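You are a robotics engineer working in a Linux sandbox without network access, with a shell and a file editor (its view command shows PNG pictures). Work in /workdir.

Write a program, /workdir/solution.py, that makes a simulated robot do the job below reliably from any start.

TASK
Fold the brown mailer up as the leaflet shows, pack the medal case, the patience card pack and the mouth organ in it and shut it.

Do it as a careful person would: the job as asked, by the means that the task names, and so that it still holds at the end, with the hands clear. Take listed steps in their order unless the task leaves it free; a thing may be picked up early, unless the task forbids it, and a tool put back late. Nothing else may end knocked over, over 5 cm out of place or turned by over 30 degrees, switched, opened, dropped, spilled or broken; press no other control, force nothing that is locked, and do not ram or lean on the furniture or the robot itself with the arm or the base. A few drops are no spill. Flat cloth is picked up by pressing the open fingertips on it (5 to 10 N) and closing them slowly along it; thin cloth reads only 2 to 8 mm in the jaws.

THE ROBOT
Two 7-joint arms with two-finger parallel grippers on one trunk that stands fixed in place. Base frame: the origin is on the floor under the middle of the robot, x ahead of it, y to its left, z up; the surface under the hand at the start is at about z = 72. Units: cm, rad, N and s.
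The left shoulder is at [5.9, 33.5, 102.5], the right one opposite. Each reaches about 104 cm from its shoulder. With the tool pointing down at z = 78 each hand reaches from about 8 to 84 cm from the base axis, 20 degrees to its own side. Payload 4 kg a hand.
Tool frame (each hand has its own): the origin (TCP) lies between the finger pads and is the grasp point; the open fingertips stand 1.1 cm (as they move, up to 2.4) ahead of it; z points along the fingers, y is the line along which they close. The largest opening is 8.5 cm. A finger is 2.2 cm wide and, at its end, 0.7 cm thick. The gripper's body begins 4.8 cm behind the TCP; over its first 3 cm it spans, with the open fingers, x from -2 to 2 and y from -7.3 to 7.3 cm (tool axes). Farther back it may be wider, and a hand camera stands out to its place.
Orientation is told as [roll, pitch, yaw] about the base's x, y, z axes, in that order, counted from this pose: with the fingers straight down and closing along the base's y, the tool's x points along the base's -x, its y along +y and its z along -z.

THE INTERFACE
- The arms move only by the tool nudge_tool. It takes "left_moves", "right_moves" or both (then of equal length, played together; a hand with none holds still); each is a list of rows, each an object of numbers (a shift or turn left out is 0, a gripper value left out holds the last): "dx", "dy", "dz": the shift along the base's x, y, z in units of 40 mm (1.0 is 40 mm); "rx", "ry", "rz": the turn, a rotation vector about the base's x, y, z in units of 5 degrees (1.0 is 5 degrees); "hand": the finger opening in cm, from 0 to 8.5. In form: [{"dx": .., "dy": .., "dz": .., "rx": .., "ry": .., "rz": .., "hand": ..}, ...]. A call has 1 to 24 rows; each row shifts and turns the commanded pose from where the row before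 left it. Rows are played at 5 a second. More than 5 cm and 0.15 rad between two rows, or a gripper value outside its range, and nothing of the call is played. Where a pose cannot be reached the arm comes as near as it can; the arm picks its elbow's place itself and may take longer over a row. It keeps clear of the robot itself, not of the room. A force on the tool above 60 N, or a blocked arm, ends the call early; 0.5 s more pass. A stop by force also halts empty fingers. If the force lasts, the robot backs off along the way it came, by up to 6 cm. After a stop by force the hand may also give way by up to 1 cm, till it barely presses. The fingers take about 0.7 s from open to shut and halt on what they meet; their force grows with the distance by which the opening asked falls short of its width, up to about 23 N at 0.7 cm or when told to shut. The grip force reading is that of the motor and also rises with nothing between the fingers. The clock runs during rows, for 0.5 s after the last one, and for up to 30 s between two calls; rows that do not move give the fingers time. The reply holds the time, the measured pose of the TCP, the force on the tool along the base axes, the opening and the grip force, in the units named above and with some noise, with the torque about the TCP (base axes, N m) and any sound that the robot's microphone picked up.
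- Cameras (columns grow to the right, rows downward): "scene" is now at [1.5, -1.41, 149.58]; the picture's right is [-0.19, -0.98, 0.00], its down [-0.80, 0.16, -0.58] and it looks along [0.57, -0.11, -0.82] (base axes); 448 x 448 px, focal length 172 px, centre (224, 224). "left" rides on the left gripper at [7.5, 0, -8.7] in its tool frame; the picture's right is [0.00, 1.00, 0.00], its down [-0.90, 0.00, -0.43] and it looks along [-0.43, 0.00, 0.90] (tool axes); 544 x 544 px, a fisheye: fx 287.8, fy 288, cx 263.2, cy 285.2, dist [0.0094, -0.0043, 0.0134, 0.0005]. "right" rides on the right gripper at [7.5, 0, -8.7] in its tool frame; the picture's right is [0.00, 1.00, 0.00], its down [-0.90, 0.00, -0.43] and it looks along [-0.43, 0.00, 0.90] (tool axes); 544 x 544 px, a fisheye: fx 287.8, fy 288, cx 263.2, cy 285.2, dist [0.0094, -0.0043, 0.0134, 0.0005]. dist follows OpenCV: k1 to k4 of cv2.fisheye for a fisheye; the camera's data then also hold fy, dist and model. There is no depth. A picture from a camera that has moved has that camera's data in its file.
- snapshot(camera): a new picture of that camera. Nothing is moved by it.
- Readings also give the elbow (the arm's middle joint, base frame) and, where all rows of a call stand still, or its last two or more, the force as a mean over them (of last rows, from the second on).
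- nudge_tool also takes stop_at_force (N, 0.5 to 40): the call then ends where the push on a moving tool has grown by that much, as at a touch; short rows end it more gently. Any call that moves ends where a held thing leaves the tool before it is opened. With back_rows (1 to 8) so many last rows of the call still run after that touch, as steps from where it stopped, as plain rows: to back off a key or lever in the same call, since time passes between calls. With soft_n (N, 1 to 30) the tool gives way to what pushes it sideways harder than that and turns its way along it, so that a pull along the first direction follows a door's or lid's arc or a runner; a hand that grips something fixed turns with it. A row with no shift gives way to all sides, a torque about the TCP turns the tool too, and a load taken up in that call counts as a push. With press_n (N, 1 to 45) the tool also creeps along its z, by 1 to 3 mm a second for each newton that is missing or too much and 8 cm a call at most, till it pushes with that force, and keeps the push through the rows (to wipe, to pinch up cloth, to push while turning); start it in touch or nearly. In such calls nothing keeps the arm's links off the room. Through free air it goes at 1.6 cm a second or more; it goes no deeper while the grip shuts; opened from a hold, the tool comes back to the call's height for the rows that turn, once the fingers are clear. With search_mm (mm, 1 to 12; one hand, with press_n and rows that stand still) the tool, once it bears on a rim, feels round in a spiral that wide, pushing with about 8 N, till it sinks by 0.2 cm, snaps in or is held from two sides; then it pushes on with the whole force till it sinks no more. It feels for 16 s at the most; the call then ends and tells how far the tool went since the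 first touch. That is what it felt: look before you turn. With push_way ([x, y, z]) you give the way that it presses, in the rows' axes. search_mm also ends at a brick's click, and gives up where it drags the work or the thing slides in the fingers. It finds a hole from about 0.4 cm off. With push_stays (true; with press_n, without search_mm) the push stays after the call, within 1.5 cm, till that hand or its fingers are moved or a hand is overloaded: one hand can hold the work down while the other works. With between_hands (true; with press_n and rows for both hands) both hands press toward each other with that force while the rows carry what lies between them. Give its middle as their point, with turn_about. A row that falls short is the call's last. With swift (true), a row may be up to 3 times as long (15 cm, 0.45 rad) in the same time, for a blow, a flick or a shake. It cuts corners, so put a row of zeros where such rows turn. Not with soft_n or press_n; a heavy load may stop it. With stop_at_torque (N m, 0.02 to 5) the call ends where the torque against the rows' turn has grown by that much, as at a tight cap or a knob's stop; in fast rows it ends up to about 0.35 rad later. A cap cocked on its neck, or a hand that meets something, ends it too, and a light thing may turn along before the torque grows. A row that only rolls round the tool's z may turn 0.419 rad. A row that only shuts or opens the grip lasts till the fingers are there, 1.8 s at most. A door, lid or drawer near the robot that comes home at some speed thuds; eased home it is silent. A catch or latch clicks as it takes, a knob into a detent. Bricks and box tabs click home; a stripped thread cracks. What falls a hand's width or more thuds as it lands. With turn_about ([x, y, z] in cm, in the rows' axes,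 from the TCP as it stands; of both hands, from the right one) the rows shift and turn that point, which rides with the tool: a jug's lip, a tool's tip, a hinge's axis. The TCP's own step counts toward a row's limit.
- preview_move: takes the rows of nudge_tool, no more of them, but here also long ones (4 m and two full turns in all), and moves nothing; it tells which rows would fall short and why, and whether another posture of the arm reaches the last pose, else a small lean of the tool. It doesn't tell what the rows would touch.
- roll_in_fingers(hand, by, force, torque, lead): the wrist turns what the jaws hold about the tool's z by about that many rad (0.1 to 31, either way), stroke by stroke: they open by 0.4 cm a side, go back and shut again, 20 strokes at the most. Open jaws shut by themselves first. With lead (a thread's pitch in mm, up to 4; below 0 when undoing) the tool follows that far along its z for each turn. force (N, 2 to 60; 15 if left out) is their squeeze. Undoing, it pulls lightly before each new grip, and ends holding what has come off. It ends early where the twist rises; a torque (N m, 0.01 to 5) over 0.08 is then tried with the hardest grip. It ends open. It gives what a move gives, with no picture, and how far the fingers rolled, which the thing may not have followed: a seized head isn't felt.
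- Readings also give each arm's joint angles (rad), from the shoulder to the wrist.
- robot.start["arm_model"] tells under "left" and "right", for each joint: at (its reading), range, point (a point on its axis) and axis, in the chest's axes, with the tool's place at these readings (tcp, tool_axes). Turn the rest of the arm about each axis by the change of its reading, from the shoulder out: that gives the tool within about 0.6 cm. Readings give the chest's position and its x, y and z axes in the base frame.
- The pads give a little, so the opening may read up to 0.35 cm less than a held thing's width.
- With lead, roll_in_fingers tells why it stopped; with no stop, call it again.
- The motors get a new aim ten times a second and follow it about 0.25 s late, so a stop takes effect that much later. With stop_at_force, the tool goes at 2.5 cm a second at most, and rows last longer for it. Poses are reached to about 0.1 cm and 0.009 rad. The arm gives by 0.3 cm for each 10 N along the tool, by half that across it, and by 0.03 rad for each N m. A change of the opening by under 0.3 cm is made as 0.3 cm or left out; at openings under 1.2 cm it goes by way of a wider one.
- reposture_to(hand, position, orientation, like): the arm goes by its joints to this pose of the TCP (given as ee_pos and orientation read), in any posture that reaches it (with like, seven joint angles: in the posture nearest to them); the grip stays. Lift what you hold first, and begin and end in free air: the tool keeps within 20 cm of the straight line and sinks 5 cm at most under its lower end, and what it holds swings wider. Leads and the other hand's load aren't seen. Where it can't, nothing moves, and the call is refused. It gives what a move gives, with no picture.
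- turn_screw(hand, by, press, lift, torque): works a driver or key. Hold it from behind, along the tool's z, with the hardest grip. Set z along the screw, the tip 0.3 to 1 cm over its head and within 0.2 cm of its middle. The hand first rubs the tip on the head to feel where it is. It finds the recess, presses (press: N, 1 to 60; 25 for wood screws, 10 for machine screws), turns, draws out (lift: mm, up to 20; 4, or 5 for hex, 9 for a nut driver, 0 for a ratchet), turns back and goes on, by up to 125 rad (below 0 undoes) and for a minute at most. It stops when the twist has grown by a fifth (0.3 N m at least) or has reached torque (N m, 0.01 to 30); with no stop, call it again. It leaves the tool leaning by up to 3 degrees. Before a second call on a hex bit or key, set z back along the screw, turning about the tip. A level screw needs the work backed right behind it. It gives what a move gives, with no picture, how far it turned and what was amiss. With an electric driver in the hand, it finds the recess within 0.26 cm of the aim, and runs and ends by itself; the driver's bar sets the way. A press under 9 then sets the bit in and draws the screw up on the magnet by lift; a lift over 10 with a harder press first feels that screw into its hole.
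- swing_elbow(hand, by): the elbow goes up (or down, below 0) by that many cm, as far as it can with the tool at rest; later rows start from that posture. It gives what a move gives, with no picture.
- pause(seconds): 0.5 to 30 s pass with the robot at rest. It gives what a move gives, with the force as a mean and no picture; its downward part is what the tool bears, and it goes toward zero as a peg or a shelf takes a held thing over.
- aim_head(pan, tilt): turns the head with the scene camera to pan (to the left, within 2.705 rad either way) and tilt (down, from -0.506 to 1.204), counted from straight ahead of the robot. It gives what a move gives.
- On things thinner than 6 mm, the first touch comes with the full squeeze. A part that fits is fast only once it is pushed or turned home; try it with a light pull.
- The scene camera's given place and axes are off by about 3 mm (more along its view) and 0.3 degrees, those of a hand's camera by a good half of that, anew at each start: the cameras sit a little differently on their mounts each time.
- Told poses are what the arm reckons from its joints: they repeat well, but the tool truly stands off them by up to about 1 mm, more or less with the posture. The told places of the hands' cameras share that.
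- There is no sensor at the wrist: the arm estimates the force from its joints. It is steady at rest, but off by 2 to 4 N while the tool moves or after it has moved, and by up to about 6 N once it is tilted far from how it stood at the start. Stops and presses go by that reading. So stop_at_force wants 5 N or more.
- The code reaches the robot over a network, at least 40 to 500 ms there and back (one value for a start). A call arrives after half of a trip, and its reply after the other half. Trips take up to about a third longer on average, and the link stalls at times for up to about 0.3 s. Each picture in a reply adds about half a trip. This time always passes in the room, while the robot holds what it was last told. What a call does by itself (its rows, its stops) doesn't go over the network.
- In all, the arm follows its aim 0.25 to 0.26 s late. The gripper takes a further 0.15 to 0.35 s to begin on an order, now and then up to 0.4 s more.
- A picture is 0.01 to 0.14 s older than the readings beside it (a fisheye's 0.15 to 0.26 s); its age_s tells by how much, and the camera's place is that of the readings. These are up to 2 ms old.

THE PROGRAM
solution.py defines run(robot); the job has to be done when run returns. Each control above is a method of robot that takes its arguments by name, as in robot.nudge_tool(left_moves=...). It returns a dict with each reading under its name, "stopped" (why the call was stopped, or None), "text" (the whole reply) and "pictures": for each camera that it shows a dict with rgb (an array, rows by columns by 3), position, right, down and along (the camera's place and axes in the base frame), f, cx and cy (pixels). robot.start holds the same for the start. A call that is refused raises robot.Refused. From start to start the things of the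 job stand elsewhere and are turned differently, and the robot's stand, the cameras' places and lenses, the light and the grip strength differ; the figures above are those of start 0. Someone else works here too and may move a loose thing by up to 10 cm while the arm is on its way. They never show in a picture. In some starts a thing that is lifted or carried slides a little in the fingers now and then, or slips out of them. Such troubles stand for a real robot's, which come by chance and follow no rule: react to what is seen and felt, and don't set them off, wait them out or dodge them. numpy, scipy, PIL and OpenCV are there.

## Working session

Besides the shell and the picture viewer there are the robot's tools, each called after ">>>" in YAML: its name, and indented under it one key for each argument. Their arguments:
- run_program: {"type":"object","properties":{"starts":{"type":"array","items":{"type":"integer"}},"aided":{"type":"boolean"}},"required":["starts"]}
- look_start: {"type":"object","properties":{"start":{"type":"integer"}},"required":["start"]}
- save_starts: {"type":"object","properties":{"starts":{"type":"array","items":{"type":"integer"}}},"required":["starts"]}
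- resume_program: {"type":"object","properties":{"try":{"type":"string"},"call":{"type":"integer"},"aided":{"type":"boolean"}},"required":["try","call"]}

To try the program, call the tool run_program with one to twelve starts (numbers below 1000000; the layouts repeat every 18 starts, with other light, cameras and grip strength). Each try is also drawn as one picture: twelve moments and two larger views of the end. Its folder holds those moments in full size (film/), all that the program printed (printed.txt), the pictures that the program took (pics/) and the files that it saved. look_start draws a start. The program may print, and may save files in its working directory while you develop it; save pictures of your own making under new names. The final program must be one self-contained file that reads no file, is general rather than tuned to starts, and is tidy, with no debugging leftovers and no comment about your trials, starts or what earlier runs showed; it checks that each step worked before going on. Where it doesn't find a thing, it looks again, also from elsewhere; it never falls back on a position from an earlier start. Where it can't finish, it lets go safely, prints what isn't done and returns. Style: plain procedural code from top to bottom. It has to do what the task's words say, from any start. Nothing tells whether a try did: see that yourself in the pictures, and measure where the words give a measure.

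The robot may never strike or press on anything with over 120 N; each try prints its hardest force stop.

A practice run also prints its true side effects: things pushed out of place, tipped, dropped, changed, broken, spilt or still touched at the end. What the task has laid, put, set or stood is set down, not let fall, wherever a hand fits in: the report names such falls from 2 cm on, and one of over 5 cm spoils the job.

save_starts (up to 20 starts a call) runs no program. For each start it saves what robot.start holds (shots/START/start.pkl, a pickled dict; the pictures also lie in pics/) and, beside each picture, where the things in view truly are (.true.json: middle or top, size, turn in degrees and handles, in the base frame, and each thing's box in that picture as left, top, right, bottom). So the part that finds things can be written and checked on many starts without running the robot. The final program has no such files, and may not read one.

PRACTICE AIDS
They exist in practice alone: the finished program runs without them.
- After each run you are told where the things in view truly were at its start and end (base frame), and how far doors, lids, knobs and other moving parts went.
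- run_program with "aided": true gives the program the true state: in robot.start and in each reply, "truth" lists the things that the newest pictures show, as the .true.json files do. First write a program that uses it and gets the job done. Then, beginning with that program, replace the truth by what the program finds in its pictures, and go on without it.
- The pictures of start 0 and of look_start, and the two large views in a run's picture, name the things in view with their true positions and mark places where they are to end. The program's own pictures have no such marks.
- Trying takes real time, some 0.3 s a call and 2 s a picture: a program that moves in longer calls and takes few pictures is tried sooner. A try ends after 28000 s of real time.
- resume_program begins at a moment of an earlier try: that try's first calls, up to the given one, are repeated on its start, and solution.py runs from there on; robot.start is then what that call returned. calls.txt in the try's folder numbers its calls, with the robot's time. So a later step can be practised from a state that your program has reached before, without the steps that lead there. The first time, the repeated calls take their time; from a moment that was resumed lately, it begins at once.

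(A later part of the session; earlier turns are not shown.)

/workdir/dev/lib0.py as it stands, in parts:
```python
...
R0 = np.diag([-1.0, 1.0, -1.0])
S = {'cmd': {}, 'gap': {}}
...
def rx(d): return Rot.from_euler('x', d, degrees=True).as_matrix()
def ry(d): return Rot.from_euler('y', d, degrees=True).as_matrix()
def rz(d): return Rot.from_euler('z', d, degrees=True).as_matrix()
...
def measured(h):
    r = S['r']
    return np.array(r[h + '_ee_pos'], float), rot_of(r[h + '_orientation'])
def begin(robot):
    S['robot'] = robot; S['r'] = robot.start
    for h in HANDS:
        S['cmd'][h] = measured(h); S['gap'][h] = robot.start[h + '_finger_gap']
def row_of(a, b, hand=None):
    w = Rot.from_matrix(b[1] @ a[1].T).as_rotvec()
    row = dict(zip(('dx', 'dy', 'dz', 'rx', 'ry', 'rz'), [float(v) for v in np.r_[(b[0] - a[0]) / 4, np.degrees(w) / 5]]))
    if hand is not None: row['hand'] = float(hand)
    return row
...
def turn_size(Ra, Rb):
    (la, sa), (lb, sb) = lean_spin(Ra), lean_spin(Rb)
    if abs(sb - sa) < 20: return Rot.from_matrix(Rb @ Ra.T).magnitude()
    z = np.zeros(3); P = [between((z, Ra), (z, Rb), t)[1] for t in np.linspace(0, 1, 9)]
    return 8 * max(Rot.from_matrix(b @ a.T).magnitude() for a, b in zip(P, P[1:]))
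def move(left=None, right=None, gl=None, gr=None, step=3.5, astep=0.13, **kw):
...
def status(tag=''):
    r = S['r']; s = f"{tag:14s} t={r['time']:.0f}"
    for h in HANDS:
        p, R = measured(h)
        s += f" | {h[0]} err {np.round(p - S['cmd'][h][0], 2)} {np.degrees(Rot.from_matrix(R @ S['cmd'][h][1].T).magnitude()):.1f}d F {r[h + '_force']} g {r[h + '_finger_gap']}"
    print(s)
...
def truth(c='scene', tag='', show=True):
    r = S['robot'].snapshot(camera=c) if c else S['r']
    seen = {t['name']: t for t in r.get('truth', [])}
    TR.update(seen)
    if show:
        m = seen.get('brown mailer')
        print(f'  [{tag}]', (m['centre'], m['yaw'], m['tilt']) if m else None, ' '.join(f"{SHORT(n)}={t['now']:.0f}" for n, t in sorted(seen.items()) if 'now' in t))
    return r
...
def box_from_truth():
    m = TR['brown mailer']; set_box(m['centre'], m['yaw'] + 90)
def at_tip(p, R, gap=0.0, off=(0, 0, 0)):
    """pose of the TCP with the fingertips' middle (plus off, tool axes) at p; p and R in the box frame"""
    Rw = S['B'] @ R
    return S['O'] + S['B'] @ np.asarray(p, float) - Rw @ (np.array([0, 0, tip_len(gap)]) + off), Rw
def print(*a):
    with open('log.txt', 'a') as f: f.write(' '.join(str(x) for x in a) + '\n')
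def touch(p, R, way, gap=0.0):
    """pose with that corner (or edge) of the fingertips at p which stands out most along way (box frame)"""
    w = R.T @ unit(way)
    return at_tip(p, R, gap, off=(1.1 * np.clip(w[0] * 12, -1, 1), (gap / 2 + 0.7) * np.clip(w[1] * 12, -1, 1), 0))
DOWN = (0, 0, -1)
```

```bash
cd /workdir; ls; ls dev runs; cat dev/lib0.py; cat dev/cam.py
```

```text
dev
pics
runs
shots
solution.py
start0
tab.py
dev:
cam.py
lib0.py

runs:
002_start5
003_start5
004_start13
005_start13
006_start13
007_start13
008_start13
009_start10
010_start10
011_start10
012_start10
013_start10
014_start10
015_start10
016_start10
017_start10
018_start10
import numpy as np, cv2, pickle, time
from scipy.spatial.transform import Rotation as Rot
R0 = np.diag([-1.0, 1.0, -1.0])
S = {'cmd': {}, 'gap': {}}
HANDS = ('left', 'right')
def unit(v): v = np.asarray(v, float); return v / np.linalg.norm(v)
def rot_of(rpy): return Rot.from_euler('xyz', rpy).as_matrix() @ R0
def rpy_of(R): return Rot.from_matrix(R @ R0.T).as_euler('xyz')
def rx(d): return Rot.from_euler('x', d, degrees=True).as_matrix()
def ry(d): return Rot.from_euler('y', d, degrees=True).as_matrix()
def rz(d): return Rot.from_euler('z', d, degrees=True).as_matrix()
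def frame(z, x):
    z = unit(z); x = unit(np.asarray(x, float) - z * np.dot(x, z))
    return np.stack([x, np.cross(z, x), z], 1)
def tip_len(gap): return np.sqrt(5.75**2 - (gap / 2 - 0.57)**2) - 3.3
def measured(h):
    r = S['r']
    return np.array(r[h + '_ee_pos'], float), rot_of(r[h + '_orientation'])
def begin(robot):
    S['robot'] = robot; S['r'] = robot.start
    for h in HANDS:
        S['cmd'][h] = measured(h); S['gap'][h] = robot.start[h + '_finger_gap']
def row_of(a, b, hand=None):
    w = Rot.from_matrix(b[1] @ a[1].T).as_rotvec()
    row = dict(zip(('dx', 'dy', 'dz', 'rx', 'ry', 'rz'), [float(v) for v in np.r_[(b[0] - a[0]) / 4, np.degrees(w) / 5]]))
    if hand is not None: row['hand'] = float(hand)
    return row
def lean_spin(R):
    """R as a lean (rotation vector, level) after a spin about the vertical, the spin within the wrist's range"""
    axis = np.cross([0, 0, -1.0], R[:, 2]); n = np.linalg.norm(axis)
    lean = axis / max(n, 1e-9) * np.arctan2(n, -R[2, 2])
    M = Rot.from_rotvec(-lean).as_matrix() @ R @ R0
    return lean, (np.degrees(np.arctan2(M[1, 0], M[0, 0])) + 35) % 360 - 35
def between(a, b, t):
    (la, sa), (lb, sb) = lean_spin(a[1]), lean_spin(b[1])
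    return a[0] + t * (b[0] - a[0]), Rot.from_rotvec(la + t * (lb - la)).as_matrix() @ rz(sa + t * (sb - sa)) @ R0
def turn_size(Ra, Rb):
    (la, sa), (lb, sb) = lean_spin(Ra), lean_spin(Rb)
    if abs(sb - sa) < 20: return Rot.from_matrix(Rb @ Ra.T).magnitude()
    z = np.zeros(3); P = [between((z, Ra), (z, Rb), t)[1] for t in np.linspace(0, 1, 9)]
    return 8 * max(Rot.from_matrix(b @ a.T).magnitude() for a, b in zip(P, P[1:]))
def move(left=None, right=None, gl=None, gr=None, step=3.5, astep=0.13, **kw):
    ways = {h: list(w) for h, w in zip(HANDS, (left, right)) if w is not None}
    gaps = {'left': gl, 'right': gr}
    for h in HANDS:
        if gaps[h] is not None and h not in ways: ways[h] = [S['cmd'][h]]
    n = max(len(w) for w in ways.values())
    at = {h: S['cmd'][h] for h in ways}
    poses = {h: [] for h in ways}
    for i in range(n):
        to = {h: w[min(i, len(w) - 1)] for h, w in ways.items()}
        k = 1
        for h in ways:
            k = max(k, int(np.ceil(np.linalg.norm(to[h][0] - at[h][0]) / step)), int(np.ceil(turn_size(at[h][1], to[h][1]) / astep)))
        for h in ways:
            poses[h] += [between(at[h], to[h], (j + 1) / k) for j in range(k)]
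        at = to
    total = len(next(iter(poses.values())))
    for i in range(0, total, 24):
        args = {}
        for h in ways:
            seq = [S['cmd'][h]] + poses[h][i:i + 24]
            args[h + '_moves'] = [row_of(a, b, gaps[h]) for a, b in zip(seq, seq[1:])]
            S['cmd'][h] = seq[-1]
        r = S['r'] = S['robot'].nudge_tool(**args, **kw)
        notes = [l for l in r['text'].split('\n') if not l.startswith(('time:', 'left_', 'right_', 'chest', 'head pan', 'left joints allow', 'right joints allow', 'stopped in', 'stops so far'))]
        if notes: print('NOTE', notes)
        if 'out of reach' in r['text']: print(r['text']); raise RuntimeError('out of reach')
        if r['stopped'] or 'press_n' in kw:
            for h in ways: S['cmd'][h] = measured(h)
        if r['stopped']:
            print('STOPPED', r['stopped']); break
    for h in ways:
        if gaps[h] is not None: S['gap'][h] = gaps[h]
    return r
def status(tag=''):
    r = S['r']; s = f"{tag:14s} t={r['time']:.0f}"
    for h in HANDS:
        p, R = measured(h)
        s += f" | {h[0]} err {np.round(p - S['cmd'][h][0], 2)} {np.degrees(Rot.from_matrix(R @ S['cmd'][h][1].T).magnitude()):.1f}d F {r[h + '_force']} g {r[h + '_finger_gap']}"
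    print(s)
TR = {}
SHORT = lambda n: ''.join(w[0] for w in n.replace('brown mailer ', '').split()).upper()
def truth(c='scene', tag='', show=True):
    r = S['robot'].snapshot(camera=c) if c else S['r']
    seen = {t['name']: t for t in r.get('truth', [])}
    TR.update(seen)
    if show:
        m = seen.get('brown mailer')
        print(f'  [{tag}]', (m['centre'], m['yaw'], m['tilt']) if m else None, ' '.join(f"{SHORT(n)}={t['now']:.0f}" for n, t in sorted(seen.items()) if 'now' in t))
    return r
def set_box(c, yaw):
    S['O'] = np.array([c[0], c[1], 72.0]); S['B'] = rz(yaw)
def box_from_truth():
    m = TR['brown mailer']; set_box(m['centre'], m['yaw'] + 90)
def at_tip(p, R, gap=0.0, off=(0, 0, 0)):
    """pose of the TCP with the fingertips' middle (plus off, tool axes) at p; p and R in the box frame"""
    Rw = S['B'] @ R
    return S['O'] + S['B'] @ np.asarray(p, float) - Rw @ (np.array([0, 0, tip_len(gap)]) + off), Rw
def print(*a):
    with open('log.txt', 'a') as f: f.write(' '.join(str(x) for x in a) + '\n')
def touch(p, R, way, gap=0.0):
    """pose with that corner (or edge) of the fingertips at p which stands out most along way (box frame)"""
    w = R.T @ unit(way)
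    return at_tip(p, R, gap, off=(1.1 * np.clip(w[0] * 12, -1, 1), (gap / 2 + 0.7) * np.clip(w[1] * 12, -1, 1), 0))
DOWN = (0, 0, -1)
import numpy as np, cv2, pickle, json
def project(c, P):
    P = np.asarray(P, float)
    d = P - np.asarray(c['position'])
    x, y, z = d @ np.asarray(c['right']), d @ np.asarray(c['down']), d @ np.asarray(c['along'])
    if c.get('model') == 'fisheye':
        r = np.hypot(x, y) + 1e-12; t = np.arctan2(r, z); k = c['dist']
        td = t * (1 + k[0] * t**2 + k[1] * t**4 + k[2] * t**6 + k[3] * t**8)
        return np.stack([c['cx'] + c['f'] * td * x / r, c['cy'] + c['fy'] * td * y / r], -1)
    return np.stack([c['cx'] + c['f'] * x / z, c['cy'] + c['f'] * y / z], -1)
def plane_view(c, O, U, V, ur, vr, res):
    u = np.arange(ur[0], ur[1], res); v = np.arange(vr[0], vr[1], res)
    uu, vv = np.meshgrid(u, v)
    P = np.asarray(O) + uu[..., None] * np.asarray(U) + vv[..., None] * np.asarray(V)
    m = project(c, P).astype(np.float32)
    return cv2.remap(c['rgb'], m[..., 0], m[..., 1], cv2.INTER_CUBIC)
def loadpic(path):
    c = json.load(open(path + '.json')); c['rgb'] = cv2.imread(path + '.png')[:, :, ::-1].copy(); return c
```

```bash
cd /workdir; diff dev/lib0.py solution.py; echo ------; diff dev/lib0.py runs/017_start10/solution.py; cat runs/018_start10/calls.txt | head -80
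```

```text
106a107,127
> def run(robot):
>     begin(robot); truth('scene'); box_from_truth()
>     RL = rx(-35) @ rz(180) @ R0
>     g = 6.0
>     F = rz(90)
>     p, R = S['cmd']['left']
>     move(left=[(p + [0, 0, 3], R)]); S['cmd']['left'] = measured('left')
>     move(left=[touch([0, 8, 1], RL, DOWN)])
>     move(left=[touch([0, 8, -0.9], RL, DOWN)], step=0.5); status('touch')
>     def arc2(a, r, tilt): return at_tip(F @ [-9.82 - r * np.cos(np.radians(a)), 0, 0.15 + r * np.sin(np.radians(a))], F @ ry(-tilt) @ R0, g, off=(-1.1, 0, 0))
>     def rr(b): return np.interp(b, [60, 120], [11.5, 6.5])
>     prev = 60
>     for a in (140, 160, 170, 176):
>         move(right=[arc2(b, rr(b), 50) for b in np.linspace(prev, a, 15)]); status(f'arc {a}'); truth(tag=f'at {a}')
>         back = 65
>         move(right=[arc2(b, rr(b), 50) for b in np.linspace(a, back, 15)]); truth(tag=f'released {back}')
>         prev = back
>     robot.pause(seconds=20); truth(tag='20 s later')
>     move(right=[arc2(b, rr(b), 50) for b in np.linspace(prev, 176, 15)]); truth(tag=f'at 176'); robot.pause(seconds=20)
>     move(right=[arc2(b, rr(b), 50) for b in np.linspace(176, back, 15)]); truth(tag=f'released after 20 s')
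>     robot.pause(seconds=30); truth(tag='30 s later')
------
106a107,128
> def run(robot):
>     begin(robot); truth(None); box_from_truth()
>     RL = rx(-35) @ rz(180) @ R0
>     g = 6.0
>     A = (-1.1, g / 2 + 0.35, 0); B = (-1.1, -g / 2 - 0.35, 0)
>     F = rz(90)
>     def fa(p, roll, yaw, tilt=0, off=B): return at_tip(F @ (np.array(p) * [1, -1, 1]), F @ rz(-yaw) @ ry(-tilt) @ rx(-roll) @ R0, g, off)
>     move(left=[at_tip([0, 0, 15], RL)], right=[fa([-26.5, 3.2, 5], 0, -7)], gl=0, gr=g)
>     move(left=[touch([0, -1, 1], RL, DOWN)], right=[fa([-26.5, 3.2, 1], 0, -7)])
>     move(left=[touch([0, -1, -0.9], RL, DOWN)], right=[fa([-26.5, 3.2, -0.2], 0, -7)], step=0.5); status('touch')
>     move(right=[fa([-24.5, 3.2, -0.2], 0, -7), fa([-24.5, 3.2, 0.2], 0, -7), fa([-24.2, 3.2, 2.0], 16, -7), fa([-24.3, 3.2, 2.1], 16, 0, 10), fa([-24.8, 3.2, 2.1], 16, 6, 45)], step=0.5); status('over'); truth(tag='over')
>     def arc2(a, r, tilt): return at_tip(F @ [-9.82 - r * np.cos(np.radians(a)), 0, 0.15 + r * np.sin(np.radians(a))], F @ ry(-tilt) @ R0, g, off=(-1.1, 0, 0))
>     move(right=[arc2(10, 12.5, 50)], step=0.5); status('under'); truth(tag='under')
>     prev = 10
>     for a in (30, 60, 90, 115):
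>         move(right=[arc2(b, 11.5, 50) for b in np.arange(prev, a + 1, 5)]); status(f'arc {a}'); truth(tag=f'at {a}')
>         back = max(10, a - 55)
>         move(right=[arc2(b, 11.5, 50) for b in np.arange(a, back - 1, -5)]); truth(tag=f'released {back}')
>         prev = back
>     robot.pause(seconds=20); truth(tag='20 s later')
>     move(right=[arc2(b, 11.5, 50) for b in np.arange(prev, 116, 5)]); truth(tag=f'at 115'); robot.pause(seconds=20)
>     move(right=[arc2(b, 11.5, 50) for b in np.arange(115, 59, -5)]); truth(tag=f'released after 20 s')
1 5.6 s nudge_tool
2 7.0 s nudge_tool
3 8.5 s nudge_tool
4 10.0 s nudge_tool
5 13.8 s nudge_tool
6 14.0 s snapshot
7 15.5 s nudge_tool
8 15.7 s snapshot
9 17.4 s nudge_tool
10 17.6 s snapshot
11 19.3 s nudge_tool
12 19.5 s snapshot
13 22.4 s nudge_tool
14 22.6 s snapshot
15 25.7 s nudge_tool
16 25.9 s snapshot
17 30.1 s nudge_tool
18 30.2 s snapshot
19 33.4 s nudge_tool
20 33.5 s snapshot
21 37.7 s nudge_tool
22 37.9 s snapshot
23 41.0 s nudge_tool
24 41.2 s snapshot
25 41.4 s snapshot
26 42.3 s nudge_tool
27 43.7 s nudge_tool
28 45.2 s nudge_tool
29 49.8 s nudge_tool
30 50.0 s snapshot
31 52.0 s nudge_tool
32 52.2 s snapshot
33 56.4 s nudge_tool
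34 56.5 s snapshot
35 58.8 s nudge_tool
36 58.9 s snapshot
37 63.6 s nudge_tool
38 63.8 s snapshot
39 65.6 s nudge_tool
40 65.8 s snapshot
41 70.4 s nudge_tool
42 70.5 s snapshot
43 72.4 s nudge_tool
44 72.6 s snapshot
45 93.3 s pause
46 93.5 s snapshot
47 98.3 s nudge_tool
48 98.5 s snapshot
49 119.2 s pause
50 120.9 s nudge_tool
51 121.0 s snapshot
52 151.8 s pause
53 151.9 s snapshot
```

View /workdir/start0/pics/000_scene.png

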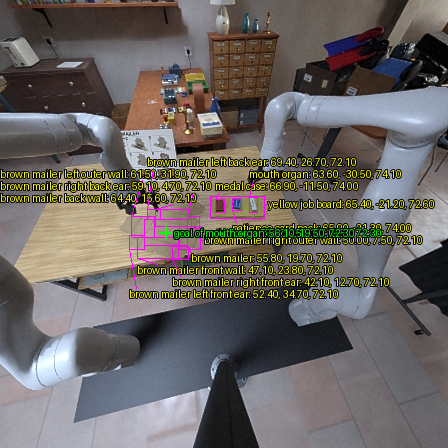

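```bash
cd /workdir; ls -la pics | head -60; ls runs/018_start10 runs/018_start10/film; cat runs/018_start10/log.txt | sed -E 's/ ([A-Z]*)=-?0//g'
```

```text
total 10204
drwxr-xr-x 2 agent agent    4096 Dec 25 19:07 .
drwxr-xr-x 7 agent agent    4096 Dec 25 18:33 ..
-rw-r--r-- 1 agent agent 1475870 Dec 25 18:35 a1.png
-rw-r--r-- 1 agent agent 1591311 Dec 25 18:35 a2.png
-rw-r--r-- 1 agent agent 1561793 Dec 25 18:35 a3.png
-rw-r--r-- 1 agent agent 3407542 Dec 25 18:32 all_scene.png
-rw-r--r-- 1 agent agent 1197475 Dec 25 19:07 grip.png
-rw-r--r-- 1 agent agent 1195522 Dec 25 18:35 leaf.png
runs/018_start10:
calls.txt
film
film.png
log.txt
pics
printed.txt
solution.py

runs/018_start10/film:
00_0s.png
01_14s.png
02_33s.png
03_41s.png
04_50s.png
05_52s.png
06_64s.png
07_71s.png
08_93s.png
09_98s.png
10_152s.png
11_152s.png
  [] ([57.9, 9.6, 72.1], -71.0, 0) RIW=2 ROW=61 RWT=2
touch          t=45 | l err [0.01 0.05 0.87] 0.6d F [-2.7, 1.4, 15.7] g 0.0 | r err [ 0.   -0.01  0.01] 0.0d F [-0.7, -1.6, -0.1] g 6.05
arc 140        t=50 | l err [0.02 0.05 0.87] 0.6d F [-3.0, 1.8, 16.6] g 0.0 | r err [ 0.17 -0.17  0.16] 0.3d F [-1.2, -9.1, 7.2] g 6.79
  [at 140] ([57.9, 9.6, 72.1], -71.0, 0) RIW=1 ROW=141 RWT=1
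STOPPED stopped in row 5 (right hand): the held thing left the tool; the commanded pose is now the measured one
  [released 65] ([57.9, 9.6, 72.1], -71.0, 0) RIW=1 ROW=121 RWT=1
arc 160        t=56 | l err [0.02 0.03 1.  ] 0.7d F [3.0, 0.2, 1.1] g 0.0 | r err [ 0.66 -0.46  2.08] 0.4d F [-3.2, -13.5, 29.2] g 6.19
  [at 160] ([58.0, 10.3, 72.1], -71.0, 0) RIW=1 ROW=142 RWT=1
STOPPED stopped in row 6 (right hand): the held thing left the tool; the commanded pose is now the measured one
  [released 65] ([57.9, 10.3, 72.1], -71.0, 0) RIW=1 ROW=126 RWT=1
arc 170        t=64 | l err [-0.04  0.02  1.02] 0.6d F [0.4, -1.4, -2.2] g 0.0 | r err [ 0.6  -0.32  2.82] 0.9d F [-4.9, -14.3, 38.2] g 6.31
  [at 170] ([58.0, 11.2, 72.1], -72.0, 0) ROW=143
STOPPED stopped in row 7 (right hand): the held thing left the tool; the commanded pose is now the measured one
  [released 65] ([58.0, 11.3, 72.1], -72.0, 0) ROW=122
arc 176        t=70 | l err [-0.05  0.03  1.08] 0.6d F [0.5, -1.0, -2.2] g 0.0 | r err [ 0.62 -0.26  3.06] 1.0d F [-7.6, -15.3, 43.4] g 6.36
  [at 176] ([58.1, 12.0, 72.1], -72.0, 0) ROW=142
STOPPED stopped in row 7 (right hand): the held thing left the tool; the commanded pose is now the measured one
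  [released 65] ([58.0, 12.5, 72.1], -72.0, 0) ROW=111
  [20 s later] ([57.9, 12.7, 72.1], -72.0, 0) ROW=111
  [at 176] ([57.9, 12.8, 72.1], -72.0, 0) ROW=142
STOPPED stopped in row 6 (right hand): the held thing left the tool; the commanded pose is now the measured one
  [released after 20 s] ([57.8, 13.4, 72.2], -72.0, 0) ROW=110
  [30 s later] ([57.8, 13.5, 72.1], -73.0, 0) ROW=109
```

View /workdir/pics/leaf.png

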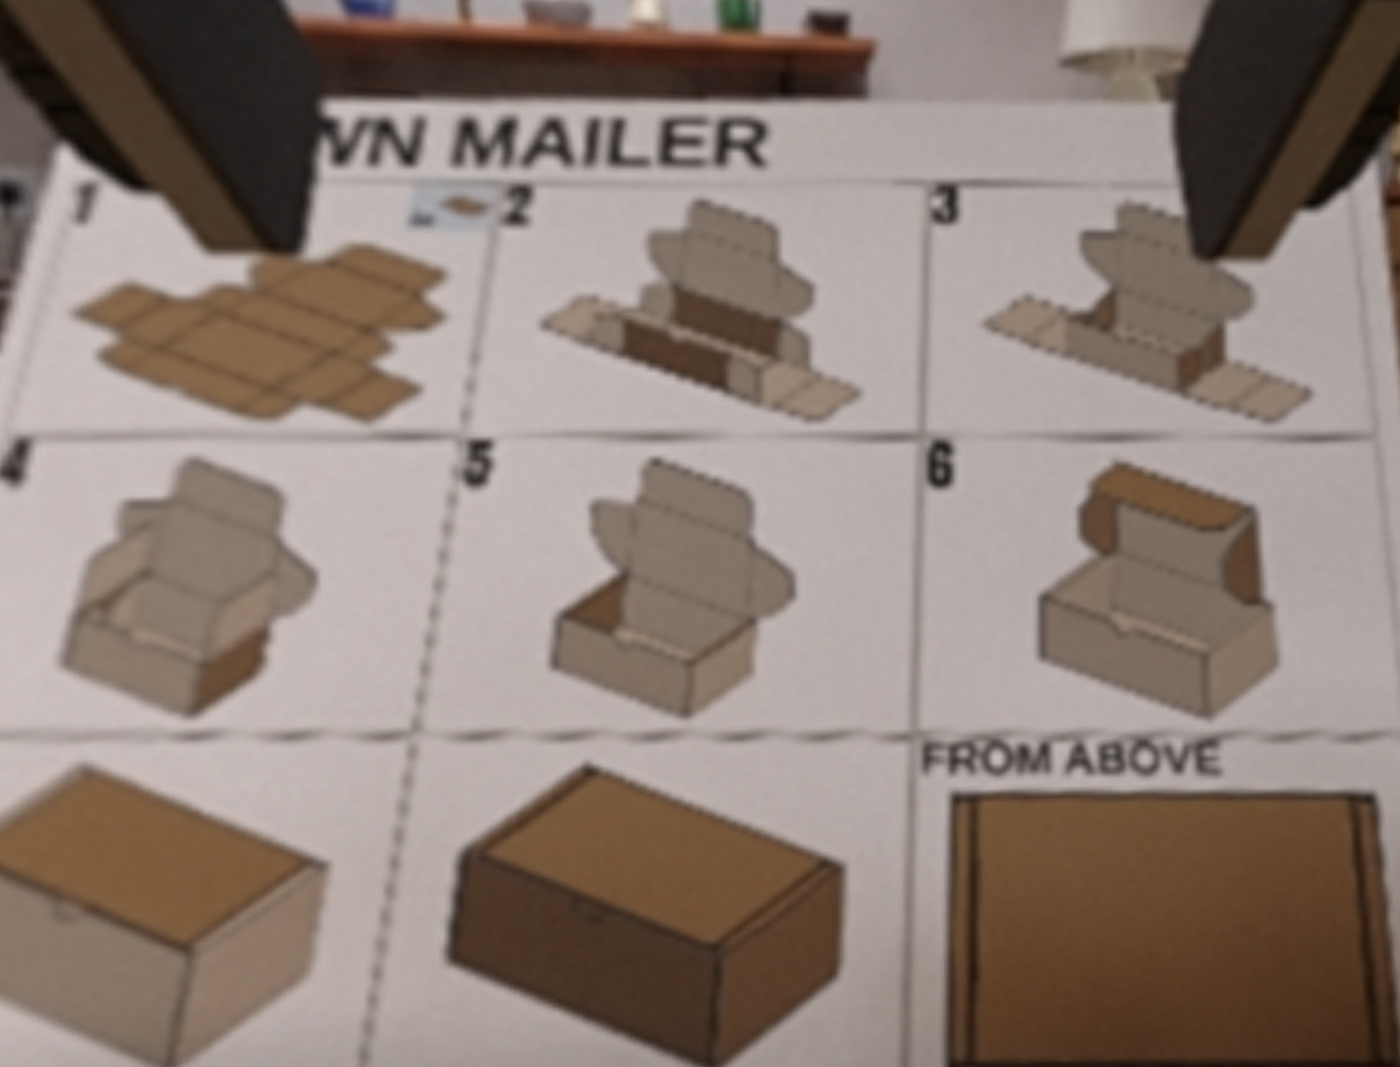

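View /workdir/pics/a1.png

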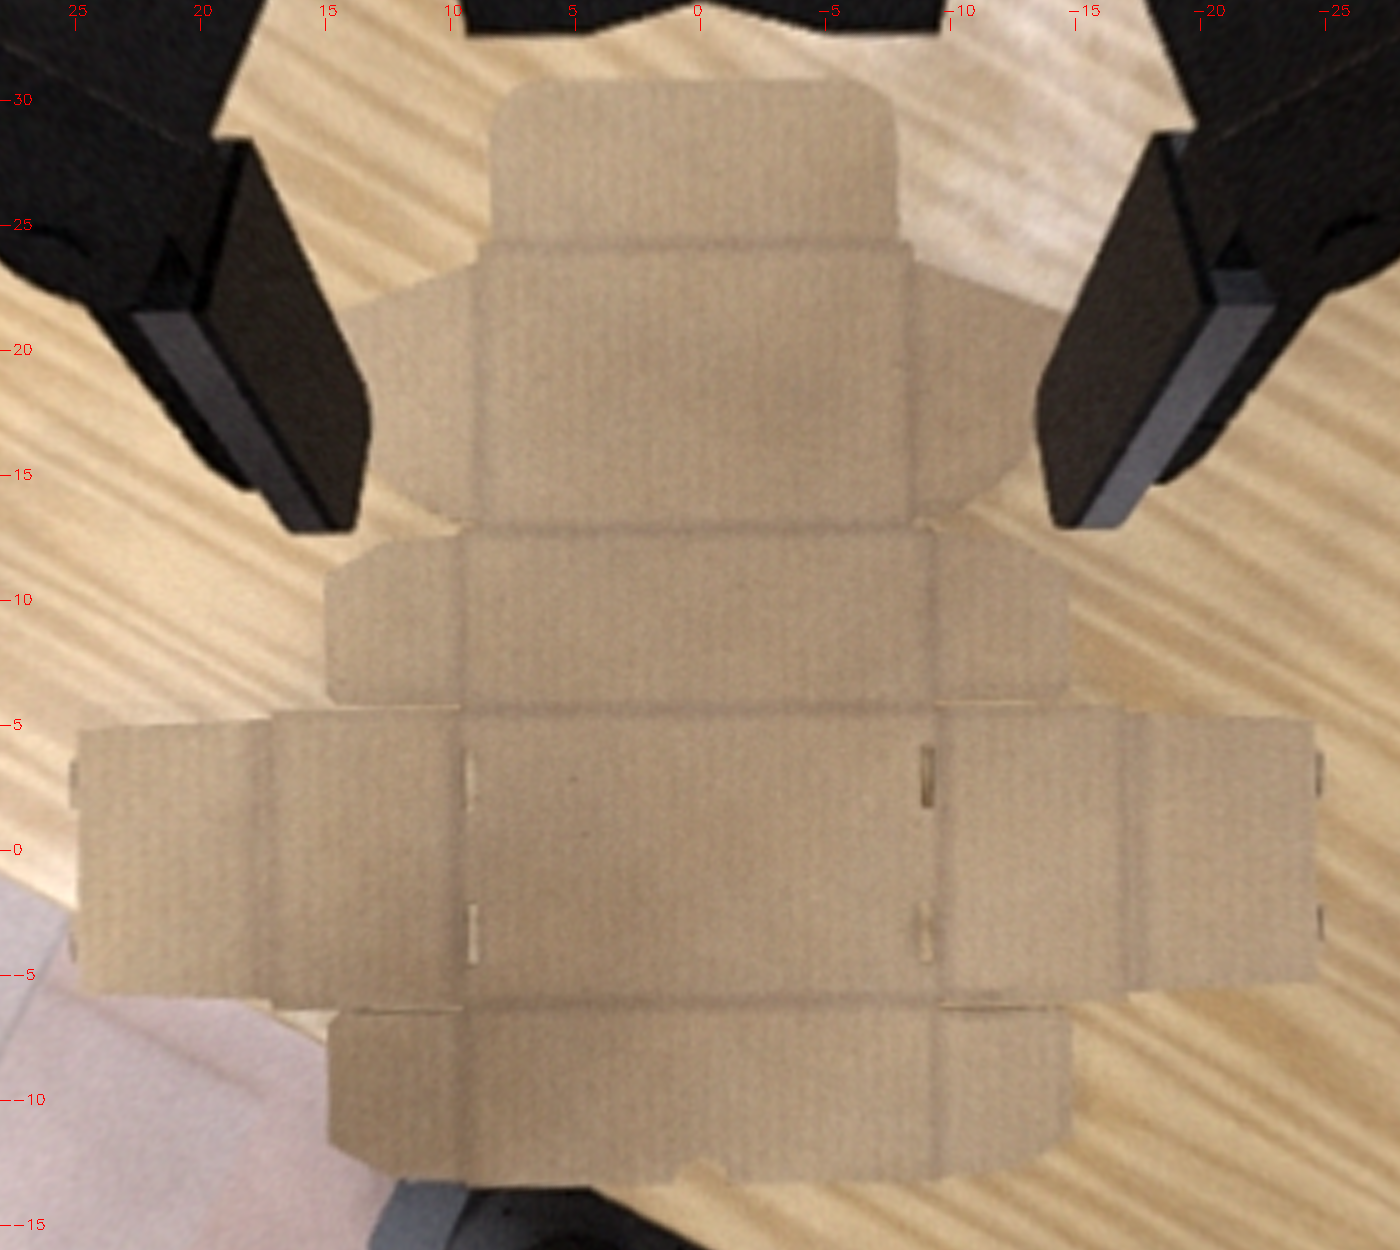

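View /workdir/runs/018_start10/film/07_71s.png

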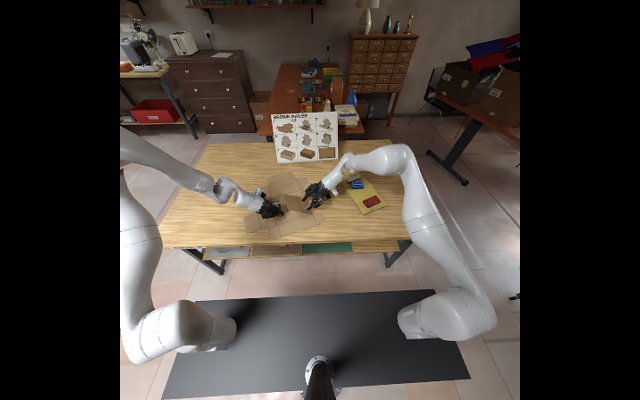

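```bash
cd /workdir; python3 - <<'E'
import re
s=open('dev/lib0.py').read()
old=s[s.index("    total = len(next(iter(poses.values())))"):s.index("    for h in ways:\n        if gaps[h] is not None: S['gap'][h] = gaps[h]")]
new='''    total = len(next(iter(poses.values())))
    i = 0
    while i < total:
        args = {}
        for h in ways:
            seq = [S['cmd'][h]] + poses[h][i:i + 23]
            if np.linalg.norm(seq[1][0] - seq[0][0]) > 4.9 or turn_size(seq[0][1], seq[1][1]) > 0.148: redo = True
            args[h + '_moves'] = [row_of(a, b, gaps[h]) for a, b in zip(seq, seq[1:])]
            S['cmd'][h] = seq[-1]
        r = S['r'] = S['robot'].nudge_tool(**args, **kw)
        notes = [l for l in r['text'].split('\\n') if not l.startswith(('time:', 'left_', 'right_', 'chest', 'head pan', 'left joints allow', 'right joints allow', 'stopped in', 'stops so far'))]
        if notes: print('NOTE', notes)
        if 'out of reach' in r['text']: print(r['text']); raise RuntimeError('out of reach')
        if r['stopped'] or 'press_n' in kw:
            for h in ways: S['cmd'][h] = measured(h)
        if r['stopped']:
            print('STOPPED', r['stopped'][:80])
            if 'left the tool' in r['stopped']:
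                k = i + int(r['stopped'].split('row ')[1].split()[0])
                rest = {h: poses[h][min(k, total) - 1:] for h in ways}
                return move(rest.get('left'), rest.get('right'), gl, gr, step, astep, **kw)
            break
        i += 23
'''
s=s.replace(old,new).replace("            if np.linalg.norm(seq[1][0] - seq[0][0]) > 4.9 or turn_size(seq[0][1], seq[1][1]) > 0.148: redo = True\n","")
open('dev/lib0.py','w').write(s)
E
cat dev/lib0.py > solution.py; cat >> solution.py <<'E'
def run(robot):
    begin(robot); truth('scene'); box_from_truth()
    RL = rx(-35) @ rz(180) @ R0
    g = 6.0
    F = rz(90)
    p, R = S['cmd']['left']
    move(left=[(p + [0, 0, 3], R)]); S['cmd']['left'] = measured('left')
    move(left=[touch([0, 8, 1], RL, DOWN)])
    move(left=[touch([0, 8, -0.9], RL, DOWN)], step=0.5); status('touch')
    def arc2(a, r, tilt): return at_tip(F @ [-9.82 - r * np.cos(np.radians(a)), 0, 0.15 + r * np.sin(np.radians(a))], F @ ry(-tilt) @ R0, g, off=(-1.1, 0, 0))
    def rr(b): return np.interp(b, [60, 120], [11.5, 6.5])
    prev = 60; back = 45
    for a, hold in ((138, 0), (138, 0), (138, 5), (138, 20), (138, 60), (138, 0)):
        move(right=[arc2(b, rr(b), 50) for b in np.linspace(prev, a, 15)]); status(f'arc {a}'); truth(tag=f'at {a}')
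        for k in range(int(np.ceil(hold / 30))): S['r'] = robot.pause(seconds=min(30, hold))
        status('held')
        move(right=[arc2(b, rr(b), 50) for b in np.linspace(a, back, 15)]); status('back'); truth(tag=f'released after {hold}')
        prev = back
    robot.pause(seconds=30); truth(tag='30 s later')
    robot.pause(seconds=30); truth(tag='60 s later')
E
cat runs/017_start10/calls.txt | tail -22
```

```text
10 17.6 s snapshot
11 19.3 s nudge_tool
12 19.5 s snapshot
13 22.4 s nudge_tool
14 22.6 s snapshot
15 25.7 s nudge_tool
16 25.9 s snapshot
17 30.1 s nudge_tool
18 30.2 s snapshot
19 33.4 s nudge_tool
20 33.5 s snapshot
21 37.7 s nudge_tool
22 37.9 s snapshot
23 41.0 s nudge_tool
24 41.2 s snapshot
25 61.9 s pause
26 62.1 s snapshot
27 65.2 s nudge_tool
28 65.4 s snapshot
29 86.1 s pause
30 89.2 s nudge_tool
31 89.3 s snapshot
```

>>> resume_program:
  try: "017_start10"
  call: 24
  aided: true

```text
start 10: the program ran to its end; ended at 242 s after 36 calls; force stops 0; side effects: post box is still touched; picture: runs/019_start10/film.png
truly, at the start (base frame, cm): brown mailer middle [57.8, 9.6, 72.1], turned -71.0 degrees; medal case middle [61.2, -31.9, 74.0], turned 115.0 degrees; brown mailer inside top [58.2, 9.7, 72.3], turned -71.0 degrees; patience card pack middle [70.0, -27.6, 74.0], turned 101.0 degrees; mouth organ middle [79.1, -24.7, 74.1], turned 117.0 degrees; brown mailer left outer wall middle [53.5, 22.3, 72.1], turned to -0.0 degrees (shut 90.0, open 0.0); yellow job board middle [70.2, -28.1, 72.6], turned 111.0 degrees; brown mailer left front ear middle [45.0, 18.0, 72.1], turned to -0.0 degrees (shut 90.0, open 0.0); brown mailer front wall middle [48.8, 6.5, 72.1], turned to 0.0 degrees (shut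 90.0, open 0.0); brown mailer left wall top middle [52.2, 26.1, 72.1], turned to 0.0 degrees (shut 90.0, open 0.0); brown mailer left back ear middle [62.8, 24.1, 72.1], turned to 0.0 degrees (shut 90.0, open 0.0); brown mailer back wall middle [66.9, 12.6, 72.1], turned to -0.0 degrees (shut 90.0, open 0.0); brown mailer left inner wall middle [50.9, 29.8, 72.1], turned to 0.0 degrees (shut 90.0, open 0.0); brown mailer right front ear middle [52.9, -5.0, 72.1], turned to -0.0 degrees (shut 90.0, open 0.0); brown mailer right outer wall middle [62.2, -3.2, 72.1], turned to -0.0 degrees (shut 90.0, open 0.0); brown mailer right inner wall middle [64.8, -10.7, 72.1], turned to 0.0 degrees (shut 90.0, open 0.0)
truly, at the end (base frame, cm): brown mailer middle [57.9, 9.6, 72.1], turned -71.0 degrees; medal case middle [61.2, -31.9, 74.0], turned 115.0 degrees; brown mailer inside top [58.3, 9.7, 72.3], turned -71.0 degrees; patience card pack middle [73.8, -26.3, 74.0], turned 91.0 degrees; mouth organ middle [79.1, -24.7, 74.1], turned 117.0 degrees; brown mailer left outer wall middle [53.6, 22.3, 72.2], turned to 0.0 degrees (shut 90.0, open 0.0); brown mailer right wall top middle [61.4, -0.7, 79.7], turned to 0.6 degrees (shut 90.0, open 0.0); brown mailer right inner wall middle [61.6, -1.1, 83.6], turned to 0.6 degrees (shut 90.0, open 0.0); brown mailer left back ear middle [62.9, 24.1, 72.2], turned to 0.0 degrees (shut 90.0, open 0.0); brown mailer left front ear middle [45.1, 18.0, 72.2], turned to 0.0 degrees (shut 90.0, open 0.0); brown mailer right outer wall middle [61.3, -0.2, 75.8], turned to 82.5 degrees (shut 90.0, open 0.0); brown mailer left inner wall middle [51.0, 29.8, 72.2], turned to -0.0 degrees (shut 90.0, open 0.0); brown mailer back wall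 middle [67.0, 12.6, 72.1], turned to 0.0 degrees (shut 90.0, open 0.0); brown mailer front wall middle [48.9, 6.5, 72.2], turned to 0.0 degrees (shut 90.0, open 0.0); brown mailer right back ear middle [70.8, 1.1, 72.2], turned to -0.0 degrees (shut 90.0, open 0.0); brown mailer right front ear middle [53.0, -5.0, 72.2], turned to -0.0 degrees (shut 90.0, open 0.0)
truly, parts that move: brown mailer left outer wall turns from 90 (shut) to 0 (open) degrees: -0 at the start, -0 to -0 on the way, 0 at the end; brown mailer left front ear turns from 90 (shut) to 0 (open) degrees: -0 at the start, -0 to -0 on the way, 0 at the end; brown mailer front wall turns from 90 (shut) to 0 (open) degrees: 0 at the start, 0 to 0 on the way, 0 at the end; brown mailer left wall top turns from 90 (shut) to 0 (open) degrees: 0 at the start, 0 to 0 on the way, -0 at the end; brown mailer left back ear turns from 90 (shut) to 0 (open) degrees: 0 at the start, 0 to 0 on the way, 0 at the end; brown mailer back wall turns from 90 (shut) to 0 (open) degrees: -0 at the start, -0 to -0 on the way, 0 at the end; brown mailer left inner wall turns from 90 (shut) to 0 (open) degrees: 0 at the start, 0 to 0 on the way, -0 at the end; brown mailer right front ear turns from 90 (shut) to 0 (open) degrees: -0 at the start, -0 to -0 on the way, -0 at the end
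```

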